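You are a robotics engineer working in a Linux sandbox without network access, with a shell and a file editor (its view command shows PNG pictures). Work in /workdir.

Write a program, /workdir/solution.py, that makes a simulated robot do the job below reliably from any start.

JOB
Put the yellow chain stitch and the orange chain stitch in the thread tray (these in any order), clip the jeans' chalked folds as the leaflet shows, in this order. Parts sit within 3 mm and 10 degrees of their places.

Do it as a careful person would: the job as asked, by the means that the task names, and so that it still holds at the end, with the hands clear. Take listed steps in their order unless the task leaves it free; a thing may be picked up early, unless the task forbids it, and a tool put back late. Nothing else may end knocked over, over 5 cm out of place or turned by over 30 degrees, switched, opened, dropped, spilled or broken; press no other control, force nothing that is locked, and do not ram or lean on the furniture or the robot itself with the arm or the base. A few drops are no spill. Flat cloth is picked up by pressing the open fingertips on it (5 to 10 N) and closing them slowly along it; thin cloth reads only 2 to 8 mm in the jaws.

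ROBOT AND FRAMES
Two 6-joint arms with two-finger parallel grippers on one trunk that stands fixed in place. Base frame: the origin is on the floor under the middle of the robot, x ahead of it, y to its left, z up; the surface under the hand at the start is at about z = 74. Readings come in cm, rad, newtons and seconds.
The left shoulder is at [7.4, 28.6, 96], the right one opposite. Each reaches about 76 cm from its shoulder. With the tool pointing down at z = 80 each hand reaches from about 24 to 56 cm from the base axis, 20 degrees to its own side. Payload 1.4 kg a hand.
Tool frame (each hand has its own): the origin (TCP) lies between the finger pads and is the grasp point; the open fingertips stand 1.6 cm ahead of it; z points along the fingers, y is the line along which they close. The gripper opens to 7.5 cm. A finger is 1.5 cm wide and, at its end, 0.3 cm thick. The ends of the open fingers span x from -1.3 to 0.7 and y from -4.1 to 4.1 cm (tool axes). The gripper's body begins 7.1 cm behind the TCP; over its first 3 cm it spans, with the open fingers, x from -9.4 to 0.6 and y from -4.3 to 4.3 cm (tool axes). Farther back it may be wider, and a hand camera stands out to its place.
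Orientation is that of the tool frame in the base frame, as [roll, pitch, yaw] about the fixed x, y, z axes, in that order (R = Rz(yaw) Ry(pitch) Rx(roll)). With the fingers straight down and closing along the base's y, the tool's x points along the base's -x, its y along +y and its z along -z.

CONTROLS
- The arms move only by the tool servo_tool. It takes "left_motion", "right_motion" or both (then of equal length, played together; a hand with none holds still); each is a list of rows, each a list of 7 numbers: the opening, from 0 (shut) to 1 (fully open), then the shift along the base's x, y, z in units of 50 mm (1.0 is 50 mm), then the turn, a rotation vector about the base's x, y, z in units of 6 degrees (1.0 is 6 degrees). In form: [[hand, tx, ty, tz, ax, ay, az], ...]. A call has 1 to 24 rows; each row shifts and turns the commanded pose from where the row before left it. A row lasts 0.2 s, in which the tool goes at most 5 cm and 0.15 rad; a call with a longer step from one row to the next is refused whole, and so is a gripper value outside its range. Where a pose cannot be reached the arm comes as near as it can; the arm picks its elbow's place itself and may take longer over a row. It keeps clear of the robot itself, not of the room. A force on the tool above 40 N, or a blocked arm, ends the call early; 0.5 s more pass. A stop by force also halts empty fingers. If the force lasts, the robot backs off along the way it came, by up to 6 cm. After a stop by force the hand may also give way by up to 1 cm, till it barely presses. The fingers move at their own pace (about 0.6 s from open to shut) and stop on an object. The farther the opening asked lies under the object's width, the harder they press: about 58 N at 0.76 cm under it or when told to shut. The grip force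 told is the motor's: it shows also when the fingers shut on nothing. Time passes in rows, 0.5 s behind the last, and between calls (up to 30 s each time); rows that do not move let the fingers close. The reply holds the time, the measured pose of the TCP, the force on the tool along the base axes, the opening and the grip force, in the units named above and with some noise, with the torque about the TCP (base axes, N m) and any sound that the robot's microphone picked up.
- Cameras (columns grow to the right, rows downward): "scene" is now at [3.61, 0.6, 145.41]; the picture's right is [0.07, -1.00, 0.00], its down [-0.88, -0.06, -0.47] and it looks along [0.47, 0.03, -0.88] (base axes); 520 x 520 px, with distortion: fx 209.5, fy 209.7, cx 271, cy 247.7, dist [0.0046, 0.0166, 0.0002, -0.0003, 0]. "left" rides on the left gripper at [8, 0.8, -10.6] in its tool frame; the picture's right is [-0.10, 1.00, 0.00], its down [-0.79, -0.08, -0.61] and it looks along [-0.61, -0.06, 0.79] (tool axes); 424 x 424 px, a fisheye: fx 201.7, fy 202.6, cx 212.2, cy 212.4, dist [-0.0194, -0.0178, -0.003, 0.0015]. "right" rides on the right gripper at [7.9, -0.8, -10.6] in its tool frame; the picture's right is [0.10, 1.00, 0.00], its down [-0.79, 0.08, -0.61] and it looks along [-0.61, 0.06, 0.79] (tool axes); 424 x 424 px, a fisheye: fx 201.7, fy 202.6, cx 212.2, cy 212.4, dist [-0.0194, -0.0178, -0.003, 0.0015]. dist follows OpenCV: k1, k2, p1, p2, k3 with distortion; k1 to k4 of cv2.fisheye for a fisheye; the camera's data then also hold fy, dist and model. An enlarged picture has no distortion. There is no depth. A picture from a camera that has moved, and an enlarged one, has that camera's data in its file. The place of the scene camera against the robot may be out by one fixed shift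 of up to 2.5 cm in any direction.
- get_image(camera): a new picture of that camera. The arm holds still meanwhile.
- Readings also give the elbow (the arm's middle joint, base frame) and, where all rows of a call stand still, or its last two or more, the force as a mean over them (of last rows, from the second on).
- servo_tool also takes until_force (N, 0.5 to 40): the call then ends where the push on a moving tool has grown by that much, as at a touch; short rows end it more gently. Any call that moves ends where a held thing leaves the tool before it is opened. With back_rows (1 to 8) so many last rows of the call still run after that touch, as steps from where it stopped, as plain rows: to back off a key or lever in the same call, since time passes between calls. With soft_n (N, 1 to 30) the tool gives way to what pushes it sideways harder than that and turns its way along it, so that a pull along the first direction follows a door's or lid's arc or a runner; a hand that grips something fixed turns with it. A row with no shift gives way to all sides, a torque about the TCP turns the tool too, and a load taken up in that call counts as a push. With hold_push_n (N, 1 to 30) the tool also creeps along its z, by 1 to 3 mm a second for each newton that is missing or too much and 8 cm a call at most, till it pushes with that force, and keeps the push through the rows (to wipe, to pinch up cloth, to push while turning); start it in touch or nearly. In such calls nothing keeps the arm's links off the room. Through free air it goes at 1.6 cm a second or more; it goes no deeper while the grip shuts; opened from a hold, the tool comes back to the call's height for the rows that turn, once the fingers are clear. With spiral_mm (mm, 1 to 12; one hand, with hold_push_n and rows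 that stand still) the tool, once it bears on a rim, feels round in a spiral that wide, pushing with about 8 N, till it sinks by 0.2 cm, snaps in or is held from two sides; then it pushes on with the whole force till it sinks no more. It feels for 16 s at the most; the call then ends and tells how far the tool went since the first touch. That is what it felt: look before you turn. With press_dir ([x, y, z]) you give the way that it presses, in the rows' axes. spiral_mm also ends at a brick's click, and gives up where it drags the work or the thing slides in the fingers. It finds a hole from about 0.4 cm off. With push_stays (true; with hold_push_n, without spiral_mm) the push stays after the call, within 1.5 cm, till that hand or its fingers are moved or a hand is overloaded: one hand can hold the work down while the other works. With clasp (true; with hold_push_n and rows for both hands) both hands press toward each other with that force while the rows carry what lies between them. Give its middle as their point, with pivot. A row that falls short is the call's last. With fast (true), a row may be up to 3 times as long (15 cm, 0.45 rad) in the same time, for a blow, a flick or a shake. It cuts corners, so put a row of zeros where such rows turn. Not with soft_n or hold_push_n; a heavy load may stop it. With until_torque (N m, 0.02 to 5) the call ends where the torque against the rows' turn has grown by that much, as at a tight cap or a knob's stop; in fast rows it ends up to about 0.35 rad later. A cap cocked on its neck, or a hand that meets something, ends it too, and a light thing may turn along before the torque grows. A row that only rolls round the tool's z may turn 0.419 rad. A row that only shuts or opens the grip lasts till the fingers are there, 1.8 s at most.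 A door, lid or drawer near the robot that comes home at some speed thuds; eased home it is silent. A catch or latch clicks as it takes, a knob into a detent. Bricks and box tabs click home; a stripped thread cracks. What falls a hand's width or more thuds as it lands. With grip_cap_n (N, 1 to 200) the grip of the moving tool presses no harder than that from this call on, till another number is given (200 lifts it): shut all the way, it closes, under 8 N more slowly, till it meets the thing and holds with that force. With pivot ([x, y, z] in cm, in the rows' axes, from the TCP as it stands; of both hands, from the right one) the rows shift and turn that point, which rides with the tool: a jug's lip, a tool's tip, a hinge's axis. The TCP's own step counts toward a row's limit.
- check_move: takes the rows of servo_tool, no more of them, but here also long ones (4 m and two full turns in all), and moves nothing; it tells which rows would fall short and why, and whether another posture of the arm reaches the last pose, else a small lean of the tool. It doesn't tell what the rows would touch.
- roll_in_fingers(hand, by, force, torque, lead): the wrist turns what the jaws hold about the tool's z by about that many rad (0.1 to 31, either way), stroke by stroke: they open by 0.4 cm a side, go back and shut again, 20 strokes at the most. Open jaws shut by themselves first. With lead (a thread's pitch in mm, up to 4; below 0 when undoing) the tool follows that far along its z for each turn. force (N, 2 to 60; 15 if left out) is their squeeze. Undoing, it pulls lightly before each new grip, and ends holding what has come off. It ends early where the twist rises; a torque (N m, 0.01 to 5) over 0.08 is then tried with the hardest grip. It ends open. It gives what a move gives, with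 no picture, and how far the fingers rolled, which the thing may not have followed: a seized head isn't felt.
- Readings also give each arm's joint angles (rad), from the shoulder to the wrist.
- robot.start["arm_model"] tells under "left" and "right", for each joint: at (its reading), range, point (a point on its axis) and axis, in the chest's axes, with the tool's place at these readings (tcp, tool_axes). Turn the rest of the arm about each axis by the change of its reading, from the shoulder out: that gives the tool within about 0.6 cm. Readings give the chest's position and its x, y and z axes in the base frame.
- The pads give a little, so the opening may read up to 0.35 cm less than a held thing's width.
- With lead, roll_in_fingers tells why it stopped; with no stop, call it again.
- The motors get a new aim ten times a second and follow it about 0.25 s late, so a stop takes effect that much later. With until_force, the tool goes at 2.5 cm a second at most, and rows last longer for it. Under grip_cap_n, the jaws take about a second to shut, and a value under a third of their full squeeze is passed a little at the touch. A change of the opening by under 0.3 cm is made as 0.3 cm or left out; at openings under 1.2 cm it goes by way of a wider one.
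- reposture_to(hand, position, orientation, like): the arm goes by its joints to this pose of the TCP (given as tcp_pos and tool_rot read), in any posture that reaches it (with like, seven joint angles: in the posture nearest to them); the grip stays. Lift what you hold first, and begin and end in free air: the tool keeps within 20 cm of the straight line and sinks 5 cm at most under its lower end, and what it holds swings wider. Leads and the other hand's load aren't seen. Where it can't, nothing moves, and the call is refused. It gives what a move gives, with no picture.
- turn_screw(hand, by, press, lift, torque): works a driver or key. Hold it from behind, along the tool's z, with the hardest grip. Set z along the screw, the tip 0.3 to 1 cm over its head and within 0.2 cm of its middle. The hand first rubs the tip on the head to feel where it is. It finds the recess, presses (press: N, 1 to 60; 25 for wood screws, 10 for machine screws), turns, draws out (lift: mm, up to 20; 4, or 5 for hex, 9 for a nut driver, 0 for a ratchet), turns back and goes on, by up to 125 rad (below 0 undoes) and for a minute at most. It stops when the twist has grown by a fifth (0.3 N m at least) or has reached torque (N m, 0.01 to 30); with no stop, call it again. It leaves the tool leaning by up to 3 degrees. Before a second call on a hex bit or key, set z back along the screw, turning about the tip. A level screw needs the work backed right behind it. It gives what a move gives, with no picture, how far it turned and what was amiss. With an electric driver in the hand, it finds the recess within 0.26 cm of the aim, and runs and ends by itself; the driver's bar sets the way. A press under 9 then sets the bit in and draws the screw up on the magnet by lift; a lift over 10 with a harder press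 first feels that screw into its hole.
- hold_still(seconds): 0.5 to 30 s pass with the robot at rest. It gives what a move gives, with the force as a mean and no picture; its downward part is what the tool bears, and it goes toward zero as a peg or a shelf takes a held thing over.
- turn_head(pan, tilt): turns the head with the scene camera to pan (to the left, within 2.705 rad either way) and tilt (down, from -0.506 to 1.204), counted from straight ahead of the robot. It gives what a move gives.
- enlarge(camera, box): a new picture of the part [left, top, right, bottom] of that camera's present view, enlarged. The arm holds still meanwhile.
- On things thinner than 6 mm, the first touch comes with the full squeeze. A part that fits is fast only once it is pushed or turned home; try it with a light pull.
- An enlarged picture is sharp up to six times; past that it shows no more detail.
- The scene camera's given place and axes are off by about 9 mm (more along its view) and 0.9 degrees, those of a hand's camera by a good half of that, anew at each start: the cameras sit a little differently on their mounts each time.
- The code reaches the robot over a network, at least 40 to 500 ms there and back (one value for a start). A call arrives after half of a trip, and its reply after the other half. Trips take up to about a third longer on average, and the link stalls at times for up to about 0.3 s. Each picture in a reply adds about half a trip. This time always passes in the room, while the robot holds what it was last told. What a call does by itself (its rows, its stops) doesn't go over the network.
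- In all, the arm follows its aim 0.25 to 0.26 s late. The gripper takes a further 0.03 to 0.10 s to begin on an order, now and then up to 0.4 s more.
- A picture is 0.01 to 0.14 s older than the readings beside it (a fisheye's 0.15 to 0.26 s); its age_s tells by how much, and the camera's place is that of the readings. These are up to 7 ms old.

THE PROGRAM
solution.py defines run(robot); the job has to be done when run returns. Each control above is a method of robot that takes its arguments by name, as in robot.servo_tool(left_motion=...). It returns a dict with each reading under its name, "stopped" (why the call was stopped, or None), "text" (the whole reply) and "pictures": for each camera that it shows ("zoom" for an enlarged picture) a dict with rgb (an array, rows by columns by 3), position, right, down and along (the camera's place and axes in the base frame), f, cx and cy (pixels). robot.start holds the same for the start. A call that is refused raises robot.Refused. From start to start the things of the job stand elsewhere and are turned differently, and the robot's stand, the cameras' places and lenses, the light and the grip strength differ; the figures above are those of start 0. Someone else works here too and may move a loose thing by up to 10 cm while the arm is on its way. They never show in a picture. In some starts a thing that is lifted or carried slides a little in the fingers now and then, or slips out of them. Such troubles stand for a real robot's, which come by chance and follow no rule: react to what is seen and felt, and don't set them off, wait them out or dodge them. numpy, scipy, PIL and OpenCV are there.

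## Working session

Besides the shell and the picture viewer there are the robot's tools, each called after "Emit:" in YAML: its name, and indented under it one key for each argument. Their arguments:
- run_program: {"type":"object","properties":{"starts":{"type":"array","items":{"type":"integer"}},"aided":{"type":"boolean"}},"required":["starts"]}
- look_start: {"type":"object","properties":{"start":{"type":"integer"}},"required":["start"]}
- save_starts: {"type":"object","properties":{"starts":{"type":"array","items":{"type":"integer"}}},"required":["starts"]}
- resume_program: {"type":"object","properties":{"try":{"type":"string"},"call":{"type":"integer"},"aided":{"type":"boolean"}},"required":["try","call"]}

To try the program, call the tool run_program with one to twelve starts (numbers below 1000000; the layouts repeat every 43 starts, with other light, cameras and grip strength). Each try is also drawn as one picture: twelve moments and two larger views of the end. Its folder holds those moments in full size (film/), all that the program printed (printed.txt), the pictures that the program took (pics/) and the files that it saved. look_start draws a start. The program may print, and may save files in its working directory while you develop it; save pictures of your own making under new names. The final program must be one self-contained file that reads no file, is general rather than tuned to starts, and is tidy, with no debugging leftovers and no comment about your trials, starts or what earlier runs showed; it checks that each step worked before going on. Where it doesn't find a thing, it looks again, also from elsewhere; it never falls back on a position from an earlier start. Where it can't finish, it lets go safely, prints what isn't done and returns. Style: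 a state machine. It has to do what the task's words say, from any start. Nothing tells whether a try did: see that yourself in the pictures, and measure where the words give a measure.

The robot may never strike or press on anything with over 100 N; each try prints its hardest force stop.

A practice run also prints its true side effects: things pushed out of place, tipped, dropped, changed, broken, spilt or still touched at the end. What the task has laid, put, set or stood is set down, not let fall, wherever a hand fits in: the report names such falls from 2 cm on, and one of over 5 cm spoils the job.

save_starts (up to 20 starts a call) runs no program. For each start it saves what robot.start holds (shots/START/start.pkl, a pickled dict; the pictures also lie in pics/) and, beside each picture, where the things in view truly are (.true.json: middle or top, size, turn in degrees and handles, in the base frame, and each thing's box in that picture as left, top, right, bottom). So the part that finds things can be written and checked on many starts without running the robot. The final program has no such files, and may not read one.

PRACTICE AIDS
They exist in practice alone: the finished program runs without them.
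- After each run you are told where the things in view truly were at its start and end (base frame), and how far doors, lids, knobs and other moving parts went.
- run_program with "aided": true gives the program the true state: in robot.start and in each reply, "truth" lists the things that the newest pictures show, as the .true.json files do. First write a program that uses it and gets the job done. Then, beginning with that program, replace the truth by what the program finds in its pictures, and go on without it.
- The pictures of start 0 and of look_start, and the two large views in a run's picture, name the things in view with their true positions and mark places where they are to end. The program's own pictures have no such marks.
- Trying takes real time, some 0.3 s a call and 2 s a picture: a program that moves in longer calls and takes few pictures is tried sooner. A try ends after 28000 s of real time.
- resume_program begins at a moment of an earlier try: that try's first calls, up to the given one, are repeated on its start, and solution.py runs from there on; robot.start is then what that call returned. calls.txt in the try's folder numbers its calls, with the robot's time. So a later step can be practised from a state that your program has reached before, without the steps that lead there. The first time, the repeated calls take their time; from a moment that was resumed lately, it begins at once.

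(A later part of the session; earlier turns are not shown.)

```bash
cd /workdir && cat src/d_terrain.py src/e_clips.py src/f_threads.py
```

```text
# ---------------------------------------------------------------- what stands in the way

class Terrain:
    """Height maps of the table: ground is what a clip stands on, solid is all that a hand must clear."""
    CELL, CORNER, SHAPE = 0.25, np.array([-80.0, -100.0]), (560, 800)

    def __init__(self, tray, clips=()):
        self.ground = np.full(self.SHAPE, TABLE_Z, np.float32)
        self.fill(self.ground, rectangle(MAT_HALF[0] + 0.5, MAT_HALF[1] + 0.5), MAT_Z)
        self.fill(self.ground, rectangle(*TRAY_HALF), TRAY_FLOOR, tray)
        self.fill(self.ground, JEANS_SHAPE, JEANS_Z)
        self.fixed = self.ground.copy()
        for half, y in RACKS:
            self.fill(self.fixed, rectangle(half, 0.15, y=y), RACK_TOP)
        self.fill(self.fixed, rectangle(*TRAY_HALF), TRAY_RIM, tray)
        self.fixed[self.cells(rectangle(*np.subtract(TRAY_HALF, 0.9)), tray)] = TRAY_FLOOR
        for x, first, last, top in FOLDS:
            self.fill(self.fixed, rectangle(0.15, (last - first) / 2, x, (first + last) / 2), top)
        self.solid = self.fixed.copy()
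        self.fill(self.solid, rectangle(15, 45, 35, 25), 101)                  # the leaflet behind the board
        self.fill(self.solid, rectangle(70, 15, -10, WALL_Y - 15), 200)
        for clip in clips:
            points = clip.corners()
            self.fill(self.solid, cv2.convexHull(np.float32(points[:, :2]))[:, 0], points[:, 2].max())
        self.grown = {}

    def cells(self, polygon, frame):
        points = apply(frame, np.c_[polygon, np.zeros(len(polygon))])[:, :2]
        mask = np.zeros(self.SHAPE, np.uint8)
        cv2.fillPoly(mask, [np.round((points - self.CORNER)[:, ::-1] / self.CELL * 8).astype(np.int32)], 1, shift=3)
        return mask > 0

    def fill(self, heights, polygon, z, frame=np.eye(4)):
        np.maximum(heights, z, out=heights, where=self.cells(polygon, frame))

    def height(self, heights, points):
        index = np.round((points[..., :2] - self.CORNER) / self.CELL).astype(int)
        index = np.clip(index, 0, np.subtract(self.SHAPE, 1))
        return heights[index[..., 0], index[..., 1]]

    def drape(self):
        """The heights at which a limp thread lies over the fixed things."""
        heights = self.fixed
        for _ in range(9):
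            heights = np.maximum(heights, cv2.dilate(heights, np.ones((3, 3))) - 1.7 * self.CELL)
        return heights

    def near_ridge(self, points):
        """Which points lie so near a fold, a rim or a clip that fingers closing there might catch it."""
        distances = cv2.distanceTransform(np.uint8(self.solid == self.ground), cv2.DIST_L2, 5) * self.CELL
        return self.height(distances, points) < 2

    def hides(self, points, camera):
        """Which points the fixed things hide from a camera."""
        rays = (camera - points) / length(camera - points)[:, None]
        path = points + np.arange(0.4, 8, 0.2)[:, None, None] * rays
        return (self.height(self.fixed, path) > path[..., 2]).any(0)

    def clearance(self, poses, points, margin):
        """For each pose, the least height of the points over what lies within margin beside them.

        A negative margin lets them brush past the ground's edges.
        """
        if margin not in self.grown:
            kernel = cv2.getStructuringElement(cv2.MORPH_ELLIPSE, (2 * round(abs(margin) / self.CELL) + 1,) * 2)
            self.grown[margin] = (cv2.dilate(self.solid, kernel) if margin > 0 else
                                  np.where(self.solid > self.ground, self.solid, cv2.erode(self.ground, kernel)))
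        points = apply(poses, points)
        return (points[..., 2] - self.height(self.grown[margin], points)).min(-1)


# ---------------------------------------------------------------- finding clips

STANDING = np.eye(3)
LYING = turn([(0, np.pi / 2, 0)])[0] @ turn([(0, 0, 0), (0, 0, np.pi / 2)])        # narrow or wide face up
TINTS = {'red': ((1.0, -1.5, 0.5), (70, 150, 220), (0.6, 0.28, 0.14)),             # see tinted()
         'green': ((-0.7, 1.0, -0.3), (90, 160, 250), (0.33, 0.2, 0.09))}
SLIDE = np.diag([0.25, 0.25, 0, 0, 0, 0.25])[[0, 1, 5]]                            # motions on level ground
ANY_WAY = np.diag([0.5, 0.5, 0.5, 0.25, 0.25, 0.25])
PLACES = lattice(np.arange(-26, 26, 0.4), np.arange(-62, 46, 0.4))                 # where a clip may be,
PLACES = PLACES[(PLACES[:, 0] < 19) | (PLACES[:, 1] < -24)]                        # short of the leaflet's drawings


class Clip:
    """A clip's colour and the pose of its middle: x along the slot, z from the jaws to the top."""

    def __init__(self, colour, pose, match=1.0):
        self.colour, self.size, self.pose, self.match = colour, CLIP_SIZE[colour], pose, match

    @property
    def position(self):
        return self.pose[:3, 3]

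    def corners(self, margin=0.0):
        return apply(self.pose, corners(self.size / 2 + margin))


def at_rest(colour, rotations, places, terrain):
    """Poses of clips turned by rotations that rest on the ground at places (x, y)."""
    height = terrain.height(terrain.ground, places) + np.abs(rotations[..., 2, :]) @ CLIP_SIZE[colour] / 2
    return rigid(rotations, np.stack(np.broadcast_arrays(places[..., 0], places[..., 1], height), -1))


def clip_surface(colour, spacing):
    """Points on a clip, their normals, and their areas: negative on the steel spring, zero on the slot."""
    size, points, normals, areas = CLIP_SIZE[colour], [], [], []
    counts = np.round(size / spacing).astype(int)
    for axis, side in itertools.product(range(3), (-1, 1)):
        shares = [[side / 2] if k == axis else (np.arange(n) + 0.5) / n - 0.5 for k, n in enumerate(counts)]
        face = lattice(*shares) * size
        x, y, above_jaws = (face + (0, 0, size[2] / 2 - JAW_LENGTH[colour])).T
        plastic = np.where((np.abs(x) < 0.25) & (np.abs(above_jaws - 0.5) < 0.5), -1.0, 1.0)
        points.append(face)
        normals.append(np.tile(np.eye(3)[axis] * side, (len(face), 1)))
        half_slot = np.where(above_jaws > 0, 0, np.where(above_jaws > 0.3 - JAW_LENGTH[colour], 0.24, 0.36))
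        areas.append(plastic * (np.abs(y) >= half_slot) * size.prod() / size[axis] / len(face))
    return np.vstack(points), np.vstack(normals), np.concatenate(areas)


def tinted(view, colour):
    """An image that is 1 on this colour, -1 elsewhere, and 0 where it is too dark to tell.

    Glare pales a colour, so the tint that is asked for sinks as the green channel's level rises.
    """
    weights, levels, thresholds = TINTS[colour]
    rgb = cv2.GaussianBlur(view.rgb, (0, 0), 0.9)
    tint = np.log(rgb + 3) @ weights / np.interp(rgb[..., 1], levels, thresholds)
    return np.float32(np.clip(2.5 * (tint - 1), -1, 1) * np.clip(rgb.max(2) / 12 - 1, 0, 1))


class ClipFinder:
    """Fits clips of one colour to located views. The pixels of the other known clips count for nothing."""

    def __init__(self, views, colour, terrain, others=()):
        self.views, self.colour, self.terrain = views, colour, terrain
        self.evidence = [tinted(view, colour) * view.clear * (tinted(view, other) <= 0)
                         for view in views for other in TINTS if other != colour]
        for clip in others:
            self.explain(clip)

    def explain(self, clip):
        if clip.colour == self.colour:
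            for view, evidence in zip(self.views, self.evidence):
                if view.shows(clip.corners()).any():
                    view.paint(evidence, clip.corners(0.08), 0.0)

    def scorer(self, spacing, near, solid=True):
        """A function that rates clip poses by the area of matching pixels that they cover, less the others.

        What the terrain hides of a clip at the pose near is left out, unless solid is false.
        """
        points, normals, areas = clip_surface(self.colour, spacing)
        layers = []
        for view, evidence in zip(self.views, self.evidence):
            hidden = self.terrain.hides(apply(near, points), view.pose[:3, 3]) if solid else False
            blur = np.clip(0.35 * spacing * view.pixels_per_cm(near[:3, 3]), 0.3, 8)
            layers.append((view, cv2.GaussianBlur(evidence, (0, 0), blur),
                           areas * ~np.bool_(hidden) * length(view.pose[:3, 3] - near[:3, 3]) ** 2))

        def score(poses, best_case=False):
            total = 0
            for view, evidence, weights in layers:
                cameras = inverse(poses) @ view.pose
                rays = cameras[..., None, :3, 3] - points
                values = sample(evidence, view.project(points, cameras))
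                values = np.abs(values) * np.sign(weights) if best_case else values
                total = total + (values * np.maximum(dot(rays, normals), 0) / dot(rays, rays) ** 1.5) @ weights
            return total
        return score

    def refine(self, pose, motions, solid=True):
        """The best pose that these motions (rows of six, as for nudge) reach from pose, and its score."""
        score = self.scorer(0.17, pose, solid)
        step = search(lambda steps: 20 * score(nudge(pose, steps @ motions)), np.ones(len(motions)), len(motions) * 30)
        pose = nudge(pose, step @ motions)
        return score(pose), Clip(self.colour, pose, score(pose) / max(score(pose, best_case=True), 1.5))

    def best(self, places):
        """The clip that fits best around the places (x, y), standing, lying or leaning. None if there is none."""
        ground = np.c_[places, self.terrain.height(self.terrain.ground, places)]
        votes = sum(np.maximum(*(sample(evidence, view.project(ground + UP * height)) for height in (0.6, 2.8)))
                    for view, evidence in zip(self.views, self.evidence))
        places = places[np.argsort(-votes)[:min(400, (votes > 0.5).sum())]]
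        if not len(places):
            return None
        yaws = turn(np.radians(np.arange(0, 180, 22.5))[:, None] * UP)
        rough = self.scorer(0.5, rigid(position=(*np.median(places, 0), MAT_Z)), solid=False)
        seeds = [at_rest(self.colour, yaws @ rotation, places[:, None], self.terrain).reshape(-1, 4, 4)
                 for rotation in (STANDING, LYING[0])]
        scores = [rough(poses) for poses in seeds]
        fits = []
        for poses, score in zip(seeds, scores):
            if score.max() >= 0.6 * np.max(scores):
                pose = poses[score.argmax()]
                flips = turn([(0, 0, 0), (0, 0, np.pi)][:1 if pose[2, 2] > 0.5 else 2])
                rolls = turn([(0, 0, 0), (0, 0, np.pi / 2)])
                for flip, roll in itertools.product(flips, rolls):
                    seed = at_rest(self.colour, flip @ pose[:3, :3] @ roll, pose[:2, 3], self.terrain)
                    fits.append(self.refine(seed, SLIDE))
        if not fits:
            return None
        score, clip = max(fits, key=lambda fit: fit[0] * abs(fit[1].match))
        if clip.match < 0.85 and length(np.ptp([view.pose[:3, 3] for view in self.views], axis=0)) > 8:
            free_score, free = max((self.refine(fit.pose, ANY_WAY) for _, fit in fits), key=lambda fit: fit[0])
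            if free.match > clip.match + 0.08 and free_score > score:
                clip = free
        return clip if clip.match > 0.45 else None

    def all(self, places, most):
        clips = []
        while len(clips) < most and (clip := self.best(places)):
            clips.append(clip)
            self.explain(clip)
        return clips


def squared_up(held):
    """A clip's pose in the tool frame once the closing fingers have centred it and laid its faces flat."""
    normal = held[:3, np.abs(held[1, :3]).argmax()]
    return nudge(held, np.r_[0, -held[1, 3], 0, np.cross(normal * np.sign(normal[1]), (0, 1, 0))])


def refit_held(views, tool, clip, terrain, others):
    """Fit a held clip anew on what sticks out from the fingers. It can slide and swivel between their pads."""
    shaded = apply(tool, corners((0.9, 1.0, 0.9)) + (0, 0, 0.3))
    finder = ClipFinder([view.without([shaded]) for view in views], clip.colour, terrain, others)
    x, y, z = tool[:3, :3].T
    swivel = np.r_[np.cross(y, clip.position - apply(tool, [PINCH])[0]), y]
    motions = np.array([np.r_[x, 0, 0, 0], np.r_[z, 0, 0, 0], 0.3 * swivel])
    score, found = finder.refine(clip.pose, 0.2 * motions)
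    if found.match < 0.75:
        wide_score, wide = finder.refine(clip.pose, 0.9 * motions)
        if wide_score > score + 0.5:
            return wide
    return found


# ---------------------------------------------------------------- finding the tray and the threads

def beyond_rim(points, tray):
    """How far points lie outside the tray, seen from above; negative within it."""
    return (np.abs(apply(inverse(tray), points)[..., :2]) - TRAY_HALF).max(-1)


def fit_tray(view, tray):
    """The tray's pose, sought around tray, at which it hides most of what is not green on the mat.

    That is tray itself unless another is clearly better, and None if the view does not show the tray.
    """
    spots, camera = lattice(np.linspace(-16, 16, 49), np.linspace(16.5, 36, 30), (MAT_Z,)), view.pose[:3, 3]
    spots = spots[view.shows(spots)]
    level = sample(view.log, view.project(spots)) @ (6, -5, 0)
    green, white = np.percentile(level, (5, 97)) if len(spots) > 100 else (0, 0)
    if white - green < 0.8:
        return None
    paleness = np.tanh(6 * (level - green) / (white - green) - 3)
    walls = [spots + (camera - spots) * height / (camera[2] - MAT_Z) for height in (1.0, TRAY_RIM - MAT_Z)]

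    def covered(places):
        outside = np.minimum(*(beyond_rim(points, tray @ planar(places)) for points in walls))
        return np.clip(0.5 - outside, 0, 1) @ paleness

    place = search(covered, np.array([5, 5, 0.25]), 200)
    if covered(place) < 250:
        return None
    return tray @ planar(place) if covered(place) > covered(np.zeros(3)) + 25 else tray


def thread_pixels(view, scale):
    """The pixels on thin yellow or orange lines in an enlarged view of about scale pixels a cm."""
    red, _, blue = np.moveaxis(np.log(cv2.GaussianBlur(view.rgb, (0, 0), 0.8) + 12), -1, 0)
    kernel = cv2.getStructuringElement(cv2.MORPH_ELLIPSE, (2 * int(0.2 * scale) + 5,) * 2)
    warmth = cv2.morphologyEx(red - blue, cv2.MORPH_TOPHAT, kernel)
    inside = cv2.erode(view.clear, kernel, borderValue=0) > 0
    for rim in ring(rectangle(*np.add(MAT_HALF, 0.4))):                     # the board's rim is such a line too
        band = along([rim], MAT_Z - 0.4, 2)[0][:, None] + corners((0.6, 0.6, 0.5))
        inside &= view.footprint(band.reshape(-1, 3)) == 0
    return np.argwhere((warmth > 0.2) & (warmth > 0.6 * cv2.dilate(warmth, kernel)) & inside)[:, ::-1]


def shows_thread(view, point):
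    scale = view.pixels_per_cm(point)
    return (length(thread_pixels(view, scale) - view.project([point])) < 0.7 * scale).sum() > 0.3 * scale


def find_strands(views, terrain):
    """Points on each stretch of thread in enlarged views, taking it to lie draped over the things."""
    drape, points = terrain.drape(), []
    for view in views:
        camera = view.pose[:3, 3]
        hits = view.hit(thread_pixels(view, view.picture['f'] / (camera[2] - MAT_Z)), terrain, drape)
        points.append(hits[camera[2] - hits[:, 2] > 0.62 * length(camera - hits)])           # not seen at a graze
    points = np.vstack(points)
    return link_up(points[~is_trimming(points)])


def is_trimming(points):
    """Which points lie on thin warm-coloured things that are no loose thread: racks and stitching."""
    x, y = np.abs(points[:, 0]), points[:, 1]
    stitched = (x < 1.6) & (y < 11.2) | ((x < 0.9) | (np.abs(x - FOLDS[1][0]) < 1.0)) & (y < 15.2)
    return stitched | (x > 21) | (y < -20)


def link_up(points, shortest=2.5):
    """The points thinned out and grouped into strands, without the specks."""
    if not len(points):
        return []
    cells = np.unique(np.round(points[:, :2] / STRAND_CELL), axis=0, return_inverse=True)[1].ravel()
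    points = np.stack([np.bincount(cells, column) for column in points.T], 1) / np.bincount(cells)[:, None]
    count, labels = connected_components(cdist(points[:, :2], points[:, :2]) < 0.55)
    strands = [points[labels == k] for k in range(count)]
    return [strand for strand in strands if length(np.ptp(strand, axis=0)) > shortest]


def from_seam(points):
    """How far points lie from where the chain stitches leave the seam."""
    return cdist(points, lattice((-SEAM_X, SEAM_X), (SEAM_END,), (JEANS_Z,))).min(1)
```

```bash
cd /workdir && cat src/g_plan.py src/h_station.py
```

```text
# ---------------------------------------------------------------- planning grasps

HOVER = 3.5                                       # how far a hand rises straight up from a grasp
JAW_ROOM = 1.4                                    # how much wider than a thing the fingers open
HALF_TURN = planar((0, 0, np.pi))                 # a clip looks the same after it
Grasp = namedtuple('Grasp', 'arm tool width room cost')                # the cost is infinite if there is no way


def effort(arm, tools, opening, terrain, steepest=62, lowest=0.03, margin=0.25):
    """How awkward these tool poses are for the arm; infinite where it cannot take them."""
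    shape, tools = tools.shape[:-2], tools.reshape(-1, 4, 4)
    tilt = np.degrees(np.arccos(np.clip(-tools[:, 2, 2], -1, 1)))
    cost = np.where((tilt < steepest) & (np.abs(tools[:, 2, 1]) < 0.4), (np.maximum(tilt - 15, 0) / 28) ** 2, np.inf)
    points = arm.hull(opening)
    fingers, body = points[points[:, 2] > -3], points[points[:, 2] <= -3]
    for room, least, weight in ((lambda poses: terrain.clearance(poses, fingers, margin), lowest, 0),
                                (lambda poses: terrain.clearance(poses, body, 0.75), 0.5, 0.6),
                                (arm.slack, 0.25, 1.5),
                                (lambda poses: arm.slack(raised(poses, HOVER)), 0.0, 0)):
        live = np.isfinite(cost)
        if live.any():
            spare = room(tools[live]) - least
            cost[live] += np.where(spare > 0, weight / (np.abs(spare) + 0.5), np.inf)
    live = np.isfinite(cost)
    cost[live] += 0.8 * (terrain.clearance(tools[live], fingers, 0.75) < lowest)
    return cost.reshape(shape)


def thread_grasp(arm, points, wanted, terrain):
    """The best way to pinch a thread at one of the wanted points: near an end, off the ground if it can be.

    The longer part of the thread had best leave the fingers on the side away from the camera.
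    """
    tools, costs = [], []
    options = lattice(np.arange(-45, 46, 15), np.arange(0, 46, 7.5))
    for point in points[wanted]:
        distances = length(points - point)
        around = points[distances < 1.2, :2]
        course = np.linalg.eigh((around - around.mean(0)).T @ (around - around.mean(0)))[1][:, 1]
        longer_side = points[distances < 3].mean(0) - point
        height = point[2] - terrain.height(terrain.ground, point)
        for x, y in (course, -course):
            rotations = pointing(np.degrees(np.arctan2(y, x)) + options[:, 0], options[:, 1])
            poses = rigid(rotations, point - rotations @ PINCH)
            tips = apply(poses, [(FINGER_FRONT, 0, 1.6), (-0.25, 0, 1.6)])[..., 2].min(1)
            tools.append(raised(poses, np.maximum(0, point[2] - height + 0.05 - tips)))
            costs.append(4 * abs(length(longer_side) - 0.8) - 7 * min(height, 1.0) + (options[:, 0] / 35) ** 2
                         + options[:, 1] / 12 * (height < 0.5) + 6 * (dot(longer_side[:2], np.array([x, y])) < 0))
    tools = np.concatenate(tools)
    costs = np.concatenate(costs) + effort(arm, tools, THREAD_OPENING, terrain, lowest=-0.05, margin=-0.25)
    return Grasp(arm, tools[costs.argmin()], 0.0, THREAD_OPENING, costs.min())


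class Planner:
    """Finds grasps that take a clip to its goal, by way of rests on the flat of the jeans where needed.

    A rest lets the other hand take over, or the same hand take a new grip to stand a lying clip up.
    """
    TRANSFER = 1.5                                # cost of one more pick and place
    DEPTHS = ((1.15, 1.1, 0), (1.0, 1.45, 0.4))   # the held point under the clip's top and along the tool, and its cost
    SPOTS = ((-11, -13), (-6, -13), (6, -13), (11, -13), (-11, -6), (-5, -5), (5, -5), (11, -6),
             (-11.5, 1), (11.5, 1), (-4.5, 1), (4.5, 1))

    def __init__(self, arms, clip, goal, terrain):
        self.arms, self.terrain, self.size = arms, terrain, clip.size
        self.goals = np.array([goal, goal @ HALF_TURN])
        self.grips, self.widths, self.penalties = self.list_grips()
        yaws = turn(np.radians(np.arange(0, 360, 30))[:, None] * UP)
        rotations = (yaws[:, None] @ [STANDING, *LYING, *(LYING @ HALF_TURN[:3, :3])]).reshape(-1, 3, 3)
        rests = at_rest(clip.colour, rotations, np.array(self.SPOTS)[:, None], terrain).reshape(-1, 4, 4)
        self.rests = rests[terrain.clearance(rests, box_points(clip.size), 1.0) > -0.1]
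        self.onward = None                        # for each rest, the cost of getting from there to the goal
        self.tables = {}

    def list_grips(self):
        """Tool poses in the clip's frame: on its wide faces, on its narrow faces, or end to end."""
        grips, widths, penalties = [], [], []
        for heading, (below_top, pad, penalty) in itertools.product((0, 90, 180, 270), self.DEPTHS):
            rotations = pointing(heading, np.arange(-126, 127, 6))
            grips += list(rigid(rotations, UP * (self.size[2] / 2 - below_top) - rotations @ (0.1, 0, pad)))
            widths += [self.size[int(heading % 180 == 0)]] * len(rotations)
            penalties += [penalty + 0.9 * (heading % 180 > 0)] * len(rotations)
        for roll in (-1, 1):
            rotations = turn(np.radians(np.arange(0, 360, 15))[:, None] * UP) @ turn((roll * np.pi / 2, 0, 0))
            grips += list(rigid(rotations, -rotations @ (0.1, 0, 1.4)))
            widths += [self.size[2]] * len(rotations)
            penalties += [2.0] * len(rotations)
        return np.array(grips), np.array(widths), np.array(penalties)

    def efforts(self, arm, poses, room=JAW_ROOM, **limits):
        """A table of the efforts of holding a clip at each of the poses by each of the grips."""
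        table = np.empty((len(poses), len(self.grips)))
        for width in np.unique(self.widths):
            chosen = self.widths == width
            table[:, chosen] = effort(arm, poses[:, None] @ self.grips[chosen], width + room, self.terrain, **limits)
        return table

    def after(self, arm):
        """For each grip, the cost of all that is left to do once the arm holds the clip by it."""
        cost = self.efforts(arm, self.goals, steepest=40).min(0) * 1.5
        if self.onward is not None:
            cost = np.minimum(cost, (self.tables[arm] + self.onward[:, None]).min(0))
        return cost + self.penalties + self.TRANSFER

    def include_rests(self):
        if self.onward is None:
            self.tables = {arm: self.efforts(arm, self.rests) for arm in self.arms}
            for _ in range(3):
                self.onward = np.min([(self.tables[arm] + self.after(arm)).min(1) for arm in self.arms], 0)

    def pick(self, pose):
        """The best way to take hold of the clip at pose. In a tight spot the fingers open less and brush past edges."""
        options = []
        for arm in self.arms:
            after = self.after(arm)
            for room, margin, penalty in ((JAW_ROOM, 0.25, 0), (JAW_ROOM / 2, -0.25, 15)):
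                costs = self.efforts(arm, pose[None], room, margin=margin)[0] + after + penalty
                k = costs.argmin()
                options.append(Grasp(arm, pose @ self.grips[k], self.widths[k], room, costs[k]))
        return min(options, key=lambda grasp: grasp.cost)

    def place(self, arm, held, width):
        """Where best to set down a clip whose pose in the tool frame is held."""
        direct = effort(arm, self.goals @ inverse(held), width + JAW_ROOM, self.terrain, steepest=45) * 1.5
        if direct.min() < 2.5:
            return self.goals[direct.argmin()]
        self.include_rests()
        by_rest = effort(arm, self.rests @ inverse(held), width + JAW_ROOM, self.terrain, 66, -0.2) + self.onward
        costs = np.r_[direct, by_rest]
        return np.concatenate([self.goals, self.rests])[costs.argmin()] if np.isfinite(costs.min()) else None


# ---------------------------------------------------------------- the robot, and what it knows of the table

class Station:
    """Takes and locates pictures, and moves one arm at a time clear of all that is known to be on the table."""
    HEAD_POSES = ((0, 1.05), (0.25, 0.95), (-0.25, 0.95), (0, 1.2))
    TOURS = {'left': (((0, 20), 0, 10, 28), ((0, 18), -60, 10, 24), ((0, 20), 40, 25, 22), ((0, 8), -20, 30, 22),
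                      ((0, 16), -90, 15, 20), ((0, 24), 20, 20, 26)),
             'right': (((0, -26), 0, 10, 28), ((0, -30), 60, 10, 24), ((0, -30), -60, 20, 24), ((-3, -20), 30, 30, 22),
                       ((0, -24), -30, 10, 20), ((5, -28), 20, 20, 26))}          # point, heading, tilt, distance
    AHEAD = np.array([43.0, 0.0, 0.0])            # the middle of the area in which the board is sought

    def __init__(self, robot):
        self.robot = robot
        self.arms = self.left, self.right = Arm(robot, 'left'), Arm(robot, 'right')
        self.clips = []                           # the clips that stand or lie somewhere
        self.scene = None                         # the scene camera's whole view
        self.overviews = []                       # its latest enlarged views with no arm in the way
        self.adopt(planar(self.AHEAD))

    def adopt(self, board):
        """Start afresh from this pose of the board in the robot's base frame."""
        self.tray = planar((0, TRAY_Y, 0))        # where the search for the tray begins
        self.unlocated = 0                        # hand pictures in a row that could not be located
        for arm in self.arms:
            arm.calibration.reset(board)

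    def others(self, clip=None):
        return [other for other in self.clips if other is not clip]

    def terrain(self, without=None):
        return Terrain(self.tray, self.others(without))

    # ---- moving

    def go(self, arm, goal, load=None):
        """Travel to goal with the other arm out of the way. load gives the points of a held thing in the tool frame."""
        self.park(self.right if arm is self.left else self.left)
        self.travel(arm, goal, load)

    def travel(self, arm, goal, load=None):
        terrain, points = self.terrain(), arm.hull(arm.opening)
        points = points if load is None else np.vstack([points, load])
        arm.travel(goal, lambda path: terrain.clearance(path, points, 1.0).min())

    def park(self, *arms):
        for arm in arms:
            if not arm.parked:
                side = 1 if arm is self.left else -1
                self.travel(arm, arm.calibration.true(rigid(pointing(30 * side, 15), (28, 43 * side, 101))))
                arm.parked = True

    def viewpoint(self, arm, point, heading, tilt, distance):
        """The free tool pose nearest to this heading, tilt and distance that shows point. Also how near it is."""
        options = lattice(np.arange(-120, 121, 10), np.arange(-10, 51, 5), distance + np.array([-2, 0, 3, 7]))
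        rotations = pointing(options[:, 0], options[:, 1])
        ahead = arm.calibration.eye()[:3, 3] + options[:, 2:] * (-0.26, 0, 0.966)
        poses = rigid(rotations, point - (rotations @ ahead[..., None])[..., 0])
        free = (arm.slack(poses) > 0.8) & (self.terrain().clearance(poses, arm.hull(arm.opening), 1.0) > 1.5)
        cost = (((options - (heading, tilt, distance)) / (20, 10, 3)) ** 2).sum(1) + 1e3 * ~free
        return poses[cost.argmin()], cost.min()

    def visit(self, point, heading, tilt, distance):
        """Bring the nearer hand's camera to a viewpoint; the other hand stands in where it cannot get there."""
        nearer = self.right if point[1] < 5 else self.left
        options = {arm: self.viewpoint(arm, point, heading, tilt, distance) for arm in self.arms}
        arm = min(options, key=lambda arm: options[arm][1] + 25 * (arm is not nearer))
        self.go(arm, options[arm][0])
        return arm

    # ---- seeing

    def enlarge(self, camera, view, points):
        """An enlarged view of the part of view that shows the points."""
        pixels, size = view.project(points), len(view.rgb)
        half = np.clip(np.ptp(pixels, axis=0).max() / 2, size / 12, size * 0.4)
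        middle = np.clip((pixels.max(0) + pixels.min(0)) / 2, half, size - half)
        while view.fisheye and length(np.abs(middle - size / 2) + half) > 0.55 * size:      # out of the lens's circle
            middle, half = middle + 0.02 * (size / 2 - middle), max(0.98 * half, size / 12)
        reply = self.robot.enlarge(camera=camera, box=[int(edge) for edge in (*(middle - half), *(middle + half))])
        return View(reply['pictures']['zoom'], view.pose)

    def locate(self, views, spread, clips):
        """Fit the views' common pose to the board's lines, trying the grid's neighbouring squares if need be."""
        guess = views[0].pose
        bare = [view.without([clip.corners(0.3) for clip in clips]) for view in views]

        def starts():
            if spread[:3].max() + 20 * spread[3:].max() < 0.9:
                yield guess, spread
            for wide in (spread * 1.2, np.maximum(2 * spread, np.repeat([1.5, 0.03], 3))):
                step, _ = search_outlines(bare[0], lambda steps: nudge(guess, steps), wide)
                yield nudge(guess, step), wide
            for x, y in ((0, 1), (0, -1), (1, 0), (-1, 0)):
                yield planar((x * GRID_PITCH[0], y * GRID_PITCH[1], 0)) @ nudge(guess, step), wide

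        for pose, prior in starts():
            for view in bare:
                view.pose = pose
            fix = fit_lines(bare, prior, self.tray)
            if fix.good and (np.abs(gap(fix.pose, guess)) < 4.5 * spread).all():
                for view in views:
                    view.pose = fix.pose
                return fix
        return None

    def look(self, arm, *regions, held=None):
        """The hand's whole view and enlarged views of the regions (point clouds), located; the arm learns from it."""
        arm.rest()
        read, calibration = arm.reading(), arm.calibration
        views = [View(self.robot.get_image(camera=arm.side)['pictures'][arm.side], arm.pose() @ calibration.eye())]
        views += [self.enlarge(arm.side, views[0], points) for points in regions]
        for view in views:
            view.hide_hand(arm.width(), calibration.eye())
        fix = self.locate(views, calibration.uncertainty(read), self.clips + ([held] if held else []))
        self.unlocated = 0 if fix else self.unlocated + 1
        if fix:
            calibration.learn(read, fix)
        return views

    def look_past(self, arm, points):
        """An enlarged scene view of the points in which whatever the arm hides does not count."""
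        return self.enlarge('scene', self.scene, points).without(arm.bodies())

    def overview(self):
        """Park both arms, and take enlarged scene views of the clips' side, the jeans and the tray's side."""
        self.park(*self.arms)
        self.overviews = [self.enlarge('scene', self.scene, lattice((-20, 20), ys, (76,)))
                          for ys in ((-60, -16), (-22, 18), (12, 52))]
        self.find_tray(self.overviews[-1])

    def find_board(self, attempt):
        """Find the board and the tray with the scene camera, and locate that camera. Tells whether that worked."""
        self.park(*self.arms)
        pan, tilt = self.HEAD_POSES[attempt % len(self.HEAD_POSES)]
        self.robot.turn_head(pan=pan, tilt=tilt)
        picture = self.robot.get_image(camera='scene')['pictures']['scene']
        camera = reported_pose(picture)
        table = self.enlarge('scene', View(picture, camera), lattice((20, 70), (-60, 50), (MAT_Z,)))
        place, contrast = search_outlines(table, lambda places: inverse(planar(places + self.AHEAD)) @ camera,
                                          np.array([10, 12, 0.1]))
        self.adopt(planar(place + self.AHEAD))
        self.scene = View(picture, inverse(planar(place + self.AHEAD)) @ camera)
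        if contrast < 0.25:
            return False
        table.pose = self.scene.pose
        self.overview()
        fix = self.locate([table, *self.overviews], np.repeat([1.5, 0.02], 3), [])
        if fix:
            self.scene.pose = fix.pose
        return bool(fix) and self.find_tray(self.overviews[-1])

    def find_tray(self, view):
        """Bring the tray's pose up to date. Tells whether the view shows the tray."""
        found = fit_tray(view, self.tray)
        self.tray = self.tray if found is None else found
        return found is not None

    def calibrate(self, arm):
        """Look at the board from several sides until the arm's readings can be trusted. Tells whether they can."""
        calibration, fingers = arm.calibration, []
        arm.opening = FULL_OPENING
        for (x, y), *direction in self.TOURS[arm.side]:
            point = np.array([x, y, MAT_Z])
            self.go(arm, self.viewpoint(arm, point, *direction)[0])
            whole = self.look(arm, point + corners((9, 9, 0)))[0]
            if len(fingers) < 2:
                fingers.append(self.enlarge(arm.side, View(whole.picture, calibration.nominal_eye),
                                            FINGERTIPS + corners((0, 5.5, 0))))
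                calibration.tips = find_fingertips(fingers, calibration.nominal_eye, arm.width())
            if len(calibration.sightings) >= 4:
                return True
        return False
```

```bash
cd /workdir && cat src/i_job.py
```

```text
# ---------------------------------------------------------------- the job

class Stuck(Exception):
    """A step has been tried too often."""


class Job:
    """The state machine. Each state is a method that returns the next state."""
    THREAD_VIEWS = ((False, (0, 16), -85, 10, 25), (True, (0, -1), -85, 0, 26), (True, (0, 1), 80, 0, 26),
                    (False, (0, 42), -30, 10, 26), (False, (0, 1), -60, 10, 26), (True, (0, 0), -30, 10, 22))
    BOTH_THREADS = 170                            # two threads cover more strand cells than this, one fewer
    SWEEP = ((0, -28), (-10, -38), (10, -38), (-12, -20), (12, -20), (0, -48), (0, -8), (0, 8), (0, 24), (-18, 0))
    FED = 0.6                                     # height over its seat at which a clip's jaws straddle the fold

    def __init__(self, robot):
        self.station = Station(robot)
        self.mishaps = (Blocked, robot.Refused, ValueError)
        self.tries = Counter()
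        self.clean_looks = []                     # cells of thread in the tray, for each view with none outside it
        self.checked_tray = None                  # where the tray was when no thread was found outside it
        self.marks = [(colour, mark) for colour, marks in MARKS.items() for mark in marks]
        self.placed = {}                          # the clips that were seen to sit right, by their mark's number
        self.unseen = []                          # the clips that have not been seen from close by yet
        self.grasp = self.strand = self.clip = self.planner = self.held = self.goal = None
        self.doubted = np.zeros(3)                # where a thing was last missed from close by
        self.holding = None                       # 'thread' or 'clip' while a hand holds one

    def run(self):
        state = self.survey
        while state:
            try:
                state = state()
            except self.mishaps:
                state = self.recover
            except Stuck as trouble:
                print('Stopping:', trouble)
                state = self.give_up
        self.report()

    def count(self, what, most):
        """Count one more try of something and return how many went before."""
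        if self.tries[what] >= most:
            raise Stuck(f'could not {what}')
        self.tries[what] += 1
        return self.tries[what] - 1

    def threads_done(self):
        return self.checked_tray is self.station.tray

    def both_in_tray(self):
        return max(self.clean_looks, default=0) > self.BOTH_THREADS

    def found_again(self, point):
        """Note that a thing was missed from close by. Tells whether a new search had found it at the same point."""
        before, self.doubted = self.doubted, point
        return length(point - before) < 0.5

    def report(self):
        if not (self.threads_done() and self.both_in_tray()):
            print('Not done: the chain stitches were not both seen in the thread tray.')
        for number, (colour, mark) in enumerate(self.marks):
            if number not in self.placed:
                print(f'Not done: no {colour} clip sits right at the mark at x = {mark[0]:.1f}, y = {mark[1]:.1f} cm.')

    # ---- getting started

    def survey(self):
        """Find the board with the scene camera, and calibrate both arms on it."""
        station = self.station
        station.clips, self.placed, self.unseen = [], {}, []
        if not station.find_board(self.count('find the board', 8)):
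            return self.survey
        if not all(station.calibrate(arm) for arm in (station.right, station.left)):
            return self.survey
        return self.find_thread

    # ---- the threads

    def find_thread(self):
        """Look over the seam's end and the tray, and farther if a thread is missing. A stray one is taken next."""
        station = self.station
        self.count('get the threads into the tray', 50)
        if station.unlocated > 3:
            return self.survey
        if self.checked_tray is not None:
            self.checked_tray, self.clean_looks = None, []
        at_tray, (x, y), *direction = self.THREAD_VIEWS[len(self.clean_looks)]
        middle = apply(station.tray if at_tray else np.eye(4), [(x, y, MAT_Z)])[0]
        arm = station.visit(middle, *direction)
        whole, *views = station.look(arm, *(middle + corners((9, 9, 0)) + (x, 0, 0) for x in (-7.5, 7.5)))
        station.find_tray(whole)
        terrain = station.terrain()
        strands = find_strands([view.without([clip.corners(0.3) for clip in station.clips]) for view in views], terrain)
        stray = [strand for strand in strands if (beyond_rim(strand, station.tray) > 0.3).sum() > 2]
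        if stray:
            self.strand = min(stray, key=lambda strand: (terrain.near_ridge(strand).all(), from_seam(strand).min()))
            self.clean_looks = []
            return self.reach_thread
        self.clean_looks.append(sum(map(len, strands)))
        if len(self.clean_looks) < (3 if self.both_in_tray() else len(self.THREAD_VIEWS)):
            return self.find_thread
        self.checked_tray = station.tray
        return self.find_clips

    def is_sewn(self):
        return from_seam(self.strand).min() < 3.5

    def reach_thread(self):
        """Hover over the thread's free end or stray part, and make sure that it is still there."""
        station, strand, arm = self.station, self.strand, self.station.left
        terrain, outside = station.terrain(), strand[beyond_rim(strand, station.tray) > 0.3]
        distance = -from_seam(strand) if self.is_sewn() else cdist(strand, outside).min(1)
        distance += 100 * terrain.near_ridge(strand)
        self.grasp = thread_grasp(arm, strand, distance < distance.min() + 3, terrain)
        if not np.isfinite(self.grasp.cost):
            self.count('reach a thread', 4)
            return self.find_thread
        arm.opening = THREAD_OPENING
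        station.go(arm, raised(self.grasp.tool, HOVER))
        pinch = strand[length(strand - apply(self.grasp.tool, [PINCH])).argmin()]
        view = station.look(arm, pinch + corners((3, 3, 0)))[1]
        return self.pinch_thread if shows_thread(view, pinch) or self.found_again(pinch) else self.find_thread

    def pinch_thread(self):
        """Close the fingers on the thread, and check by their width that they have caught nothing thicker."""
        arm, tool = self.grasp.arm, self.grasp.tool
        arm.glide(tool, pace=0.7)
        arm.settle(tool)
        if self.station.terrain().clearance(tool, FINGERTIPS, 0) < 0.3:
            arm.shift(-0.6 * UP)                  # the fingertips must bear on the ground to get under a thread
        arm.grip(0, grip_cap_n=200)
        if arm.width() > 0.12:
            return self.let_go
        self.holding = 'thread'
        return self.pull_thread if self.is_sewn() else self.lift_thread

    def pull_thread(self):
        """Draw the thread out along its seam."""
        arm, tool = self.grasp.arm, self.grasp.tool
        end = np.array([0, SEAM_END + THREAD_LENGTH + 2.3, 80.5])
        start = np.r_[tool[:2, 3], end[2]]
        heading = np.degrees(np.arctan2(-tool[1, 0], -tool[0, 0]))
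        lifted = rigid(tool[:3, :3], start + 2 * (end - start) / length(end - start))
        arm.glide(lifted, arm.leaning(end, heading), pace=0.8)
        return self.lift_thread

    def laying_path(self):
        """Tool poses from high over one end of the tray to low over the other, with the thread trailing behind."""
        arm, tool, tray = self.grasp.arm, self.grasp.tool, self.station.tray
        near = self.strand[length(self.strand - tool[:3, 3]) < 5]
        side = -np.sign(dot(near.mean(0) - apply(tool, [PINCH])[0], tool[:3, 0] * (1, 1, 0)))
        lane = self.tries['lay the threads'] % 2
        profile = ((5.5, 102), (5.5, 96), (1.5, 88), (-4, 81), (-8.5, 78.2), (-8.5, TRAY_FLOOR + 2))
        return [arm.leaning(point, np.degrees(np.arctan2(tray[1, 0], tray[0, 0])))
                for point in apply(tray, [(side * x, lane, z) for x, z in profile])]

    def lift_thread(self):
        """Lift the thread until it hangs still over the tray, and make sure that the tray is still there."""
        station, arm, tray = self.station, self.grasp.arm, self.station.tray
        self.count('lay the threads', 16)
        top = self.laying_path()[0]
        arm.glide(raised(arm.pose(), min(6, top[2, 3] - arm.pose()[2, 3])), top, pace=1.2)
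        arm.rest(4.0)
        station.find_tray(station.look(arm)[0])
        return self.lay_thread if station.tray is tray else self.lift_thread

    def lay_thread(self):
        arm, path = self.grasp.arm, self.laying_path()
        arm.glide(*path[1:], pace=0.7)
        arm.grip(THREAD_OPENING + 1)
        self.holding = None
        arm.glide(raised(path[-1], 6))
        return self.find_thread

    # ---- finding the clips

    def next_mark(self):
        return next((number for number in range(len(self.marks)) if number not in self.placed), None)

    def seat(self, number):
        """The pose of a clip that sits right at a mark."""
        colour, (x, y) = self.marks[number]
        return rigid(turn(UP * np.pi / 2), (x, y, JEANS_Z + CLIP_SIZE[colour][2] / 2))

    def loose(self, colour):
        return [clip for clip in self.station.clips if clip.colour == colour and clip not in self.placed.values()]

    def finder(self, views, clip):
        return ClipFinder(views, clip.colour, self.station.terrain(), self.station.others(clip))

    def forget(self, clip):
        self.station.clips = self.station.others(clip)
        self.unseen = [other for other in self.unseen if other is not clip]
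        self.placed = {number: other for number, other in self.placed.items() if other is not clip}

    def add_missing(self, views):
        """Search the views for as many clips as are not accounted for."""
        station = self.station
        for colour, marks in MARKS.items():
            missing = len(marks) - sum(clip.colour == colour for clip in station.clips)
            found = ClipFinder(views, colour, station.terrain(), station.clips).all(PLACES, missing) if missing else []
            station.clips += found
            self.unseen += found

    def find_clips(self):
        """Bring the list of clips up to date from the scene camera."""
        station = self.station
        self.count('find the clips', 40)
        station.overview()
        for clip in list(station.clips):
            if self.finder(station.overviews, clip).refine(clip.pose, SLIDE * 0.3)[1].match < 0.5:
                self.forget(clip)
        self.add_missing(station.overviews)
        return self.inspect_clips

    def sweep(self):
        """Search one more part of the table for a missing clip, with a hand's camera."""
        station = self.station
        attempt = self.count('find a missing clip', 2 * len(self.SWEEP))
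        point = np.array([*self.SWEEP[attempt % len(self.SWEEP)], MAT_Z])
        arm = station.visit(point, -20 if attempt < len(self.SWEEP) else 40, 15, 28)
        self.add_missing(station.look(arm, point + corners((13, 13, 0)))[1:])
        return self.inspect_clips

    def inspect_clips(self):
        """Look from close by at the clips that were only seen from afar."""
        station = self.station
        if not self.unseen:
            return self.choose_clip
        self.count('inspect the clips', 60)
        group = sorted(self.unseen, key=lambda clip: length(clip.position - self.unseen[0].position))[:2]
        group = [clip for clip in group if length(clip.position - group[0].position) < 7]
        middle = np.mean([clip.position for clip in group], 0)
        heading = (-50, 30, 80)[self.tries['find the clips'] % 3]          # another side after each new search
        arm = station.visit(middle, heading, 15, 20)
        views = station.look(arm, *(clip.position + corners((3.5, 3.5, 1)) for clip in group))
        for clip, view in zip(group, views[1:]):
            places = clip.position[:2] + lattice(*[np.linspace(-2, 2, 11)] * 2)
            found = self.finder([view], clip).best(places)
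            if found and length(found.position - clip.position) > 0.3 or found and found.match < 0.85:
                both = self.finder([view, *station.overviews], clip).best(places)
                found = both if both and both.match > 0.75 else found
            if found:
                clip.pose = found.pose
                self.unseen.remove(clip)
            else:
                self.forget(clip)
        return self.inspect_clips

    # ---- placing a clip

    def choose_clip(self):
        """Choose the clip for the next mark, and the hand and grip to take it with."""
        station, number = self.station, self.next_mark()
        if station.unlocated > 5:
            return self.survey
        if not self.threads_done():
            return self.find_thread
        if number is None:
            return self.final_check
        seat, clips = self.seat(number), self.loose(self.marks[number][0])
        if not clips:
            return self.sweep if self.count('look for a missing clip', 60) % 3 else self.find_clips
        self.count(f'clip mark {number + 1}', 12)
        in_the_way = [clip for clip in clips if length((clip.position - seat[:3, 3])[:2]) < 2.5]
        planners = {clip: Planner(station.arms, clip, seat, station.terrain(clip))
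                    for clip in in_the_way or ([self.clip] if self.clip in clips else clips)}
        grasps = {clip: planner.pick(clip.pose) for clip, planner in planners.items()}
        if min(grasp.cost for grasp in grasps.values()) > 6:
            for clip, planner in planners.items():
                planner.include_rests()
                grasps[clip] = planner.pick(clip.pose)
        self.clip = min(grasps, key=lambda clip: grasps[clip].cost)
        self.grasp, self.planner = grasps[self.clip], planners[self.clip]
        if np.isfinite(self.grasp.cost):
            return self.reach_clip
        for clip in planners:
            self.forget(clip)
        return self.find_clips

    def reach_clip(self):
        """Hover over the clip and make sure that it is still there."""
        station, clip, (arm, tool, width, room, _) = self.station, self.clip, self.grasp
        arm.opening = width + room
        station.go(arm, raised(tool, HOVER))
        view = station.look(arm, clip.position + corners((3, 3, 1)))[1]
        found = self.finder([view], clip).refine(clip.pose, SLIDE)[1]
        step = gap(found.pose, clip.pose)
        if found.match > 0.55 and length(step[3:]) < 0.3:
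            if length(step[:3]) > 0.3:
                self.grasp, clip.pose = self.grasp._replace(tool=found.pose @ inverse(clip.pose) @ tool), found.pose
        elif not self.found_again(clip.position):
            self.forget(clip)
            return self.find_clips
        return self.grip_clip

    def grip_clip(self):
        """Close the fingers on the clip, and check by their width that they hold it as planned."""
        clip, (arm, tool, width, *_) = self.clip, self.grasp
        arm.glide(raised(tool, HOVER), tool, pace=0.8)
        arm.settle(tool)
        arm.grip(0, grip_cap_n=30)
        self.forget(clip)
        held, felt, other_width = inverse(arm.pose()) @ clip.pose, arm.width() + PAD_GIVE, clip.size[:2].sum() - width
        if width < 2 and abs(felt - width) > abs(felt - other_width) + 0.06:
            held, width = held @ planar((0, 0, np.pi / 2)), other_width
        if abs(felt - width) > 0.28:
            return self.let_go
        self.held, self.grasp, self.holding = squared_up(held), self.grasp._replace(width=width), 'clip'
        return self.carry_clip

    def load(self):
        return apply(self.held, corners(self.clip.size / 2))

    def carry_clip(self):
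        """Carry the clip to just over its mark, or over a rest on the way there."""
        arm = self.grasp.arm
        self.count(f'carry a clip to mark {self.next_mark() + 1}', 20)
        self.goal = self.planner.place(arm, self.held, self.grasp.width)
        if self.goal is None:
            return self.let_go
        sunk = -self.station.terrain().clearance(self.goal, box_points(self.clip.size), 0.25)
        self.station.go(arm, raised(self.goal @ inverse(self.held), 0.6 + max(sunk, 0.4)), self.load())
        return self.feed_clip

    def sight_load(self):
        """See exactly where the hand is and how the clip sits in it. Tells whether it sits about as it did."""
        station, arm, clip = self.station, self.grasp.arm, self.clip
        clip.pose = arm.pose() @ self.held
        region = clip.position + corners((2.5, 2.5, 2))
        views = [station.look(arm, region, held=clip)[1], station.look_past(arm, region)]
        if not self.has_clip():
            raise Blocked('the clip has left the fingers')
        clip.pose = arm.pose() @ self.held
        found = refit_held(views, arm.pose(), clip, station.terrain(), station.clips)
        self.held, slip = inverse(arm.pose()) @ found.pose, gap(found.pose, clip.pose)
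        return length(slip[:3]) < 0.7 and length(slip[3:]) < 0.2

    def has_clip(self):
        return self.holding == 'clip' and self.grasp.arm.width() > 0.6

    def aim(self, height):
        """The tool's pose with the clip at height over its goal, and the clip's foot in the tool frame."""
        tool = raised(self.goal @ inverse(self.held), height)
        return tool, apply(inverse(tool), [(*self.goal[:2, 3], JEANS_Z + height)])[0]

    def lower(self, height, steer):
        """Bring the clip down to height over its goal, holding it on course in x and y as far as steer says.

        Tells whether it got there, rather than being held up.
        """
        arm, (tool, foot) = self.grasp.arm, self.aim(height)
        for _ in range(14):
            miss = arm.miss(tool, foot)
            if miss[2] > -0.12 or arm.strains():
                break
            sideways = miss[:2] * steer
            arm.shift(np.r_[np.clip(0.8 * sideways, -0.3, 0.3), max(miss[2], -0.45) * (length(sideways) < 0.16)], foot)
        return miss[2] > -0.4

    def back_off(self):
        self.grasp.arm.glide(raised(self.grasp.arm.pose(), 2))
        return self.carry_clip

    def feed_clip(self):
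        """Lower the clip until its jaws are over the fold."""
        arm = self.grasp.arm
        if not self.sight_load():
            return self.back_off
        tool, foot = self.aim(self.FED)
        arm.settle(raised(tool, -arm.miss(tool, foot)[2]), foot)
        return self.set_clip if self.lower(self.FED, (1, 0.6)) else self.back_off

    def at_mark(self):
        return length(self.goal[:3, 3] - self.seat(self.next_mark())[:3, 3]) < 0.5

    def set_clip(self):
        """Make sure that the jaws have not missed the fold, and set the clip down. At a mark it is pressed home."""
        arm = self.grasp.arm
        if not self.sight_load() or self.at_mark() and abs(arm.miss(*self.aim(0))[0]) > 0.4:
            return self.back_off
        self.lower(0, (0, 1))
        for _ in range(4 if self.at_mark() else 1):
            if arm.lead()[2] > -0.8:
                arm.shift(-UP * (0.9 if self.at_mark() else 0.3))
        arm.shift(-0.7 * arm.lead()[2] * UP)
        return self.release_clip

    def release_clip(self):
        arm, clip = self.grasp.arm, self.clip
        arm.grip(self.grasp.width + JAW_ROOM)
        self.holding, clip.pose = None, self.goal
        self.station.clips.append(clip)
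        arm.glide(raised(arm.pose(), HOVER + 1), pace=0.8)
        return self.check_clip

    def sits_right(self, pose, number, tolerance):
        seat = self.seat(number)
        error = min((gap(pose, place) for place in (seat, seat @ HALF_TURN)), key=lambda step: length(step[3:]))
        return (np.abs(error[:3]) < (0.3, tolerance, 0.3)).all() and length(error[3:]) < 0.13

    def check_clip(self):
        """See the clip with the hand's camera and the scene's. It counts as placed if it sits right at its mark."""
        station, clip, number = self.station, self.clip, self.next_mark()
        views = station.look(self.grasp.arm, clip.position + corners((2.5, 2.5, 2)))[1:]
        station.overview()
        found = self.finder(views + station.overviews, clip).refine(clip.pose, ANY_WAY * 0.3)[1]
        if found.match < 0.7:
            self.forget(clip)
            return self.find_clips
        clip.pose = found.pose
        if self.sits_right(clip.pose, number, 0.15 if self.tries[f'clip mark {number + 1}'] < 5 else 0.24):
            self.placed[number] = clip
        return self.choose_clip

    # ---- ending, and getting out of trouble

    def final_check(self):
        """With the hands clear, see that all is still in its place."""
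        station = self.station
        station.overview()
        for number, clip in list(self.placed.items()):
            found = self.finder(station.overviews, clip).refine(clip.pose, SLIDE[1:2])[1]
            if found.match < 0.55 or not self.sits_right(found.pose, number, 0.28):
                self.forget(clip)
        return None if self.next_mark() is None and self.threads_done() else self.find_clips

    def put_down(self):
        """Lower whatever the hand holds onto what lies under it, open the fingers and rise."""
        arm = self.grasp.arm
        if self.holding == 'thread' or self.has_clip():
            points = np.vstack([arm.hull(arm.width() + JAW_ROOM), *([self.load()] if self.has_clip() else [])])
            arm.glide(raised(arm.pose(), min(0, 0.1 - self.station.terrain().clearance(arm.pose(), points, 0))))
        if arm.opening == 0:
            arm.grip(min(arm.width() + JAW_ROOM, FULL_OPENING))
        self.holding = None
        arm.glide(raised(arm.pose(), HOVER + 1))

    def let_go(self):
        self.put_down()
        return self.find_clips if self.threads_done() else self.find_thread

    def recover(self):
        """After a move that was stopped, or a load that was lost: get clear, then go on or look afresh."""
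        self.count('move freely', 20)
        if self.has_clip():
            return self.back_off
        if self.holding == 'thread':
            return self.lift_thread
        return self.let_go if self.grasp and not self.grasp.arm.parked else self.survey

    def give_up(self):
        try:
            if self.holding:
                self.put_down()
            self.station.park(*self.station.arms)
        except self.mishaps:
            print('A hand could not be moved clear.')


def run(robot):
    Job(robot).run()
```

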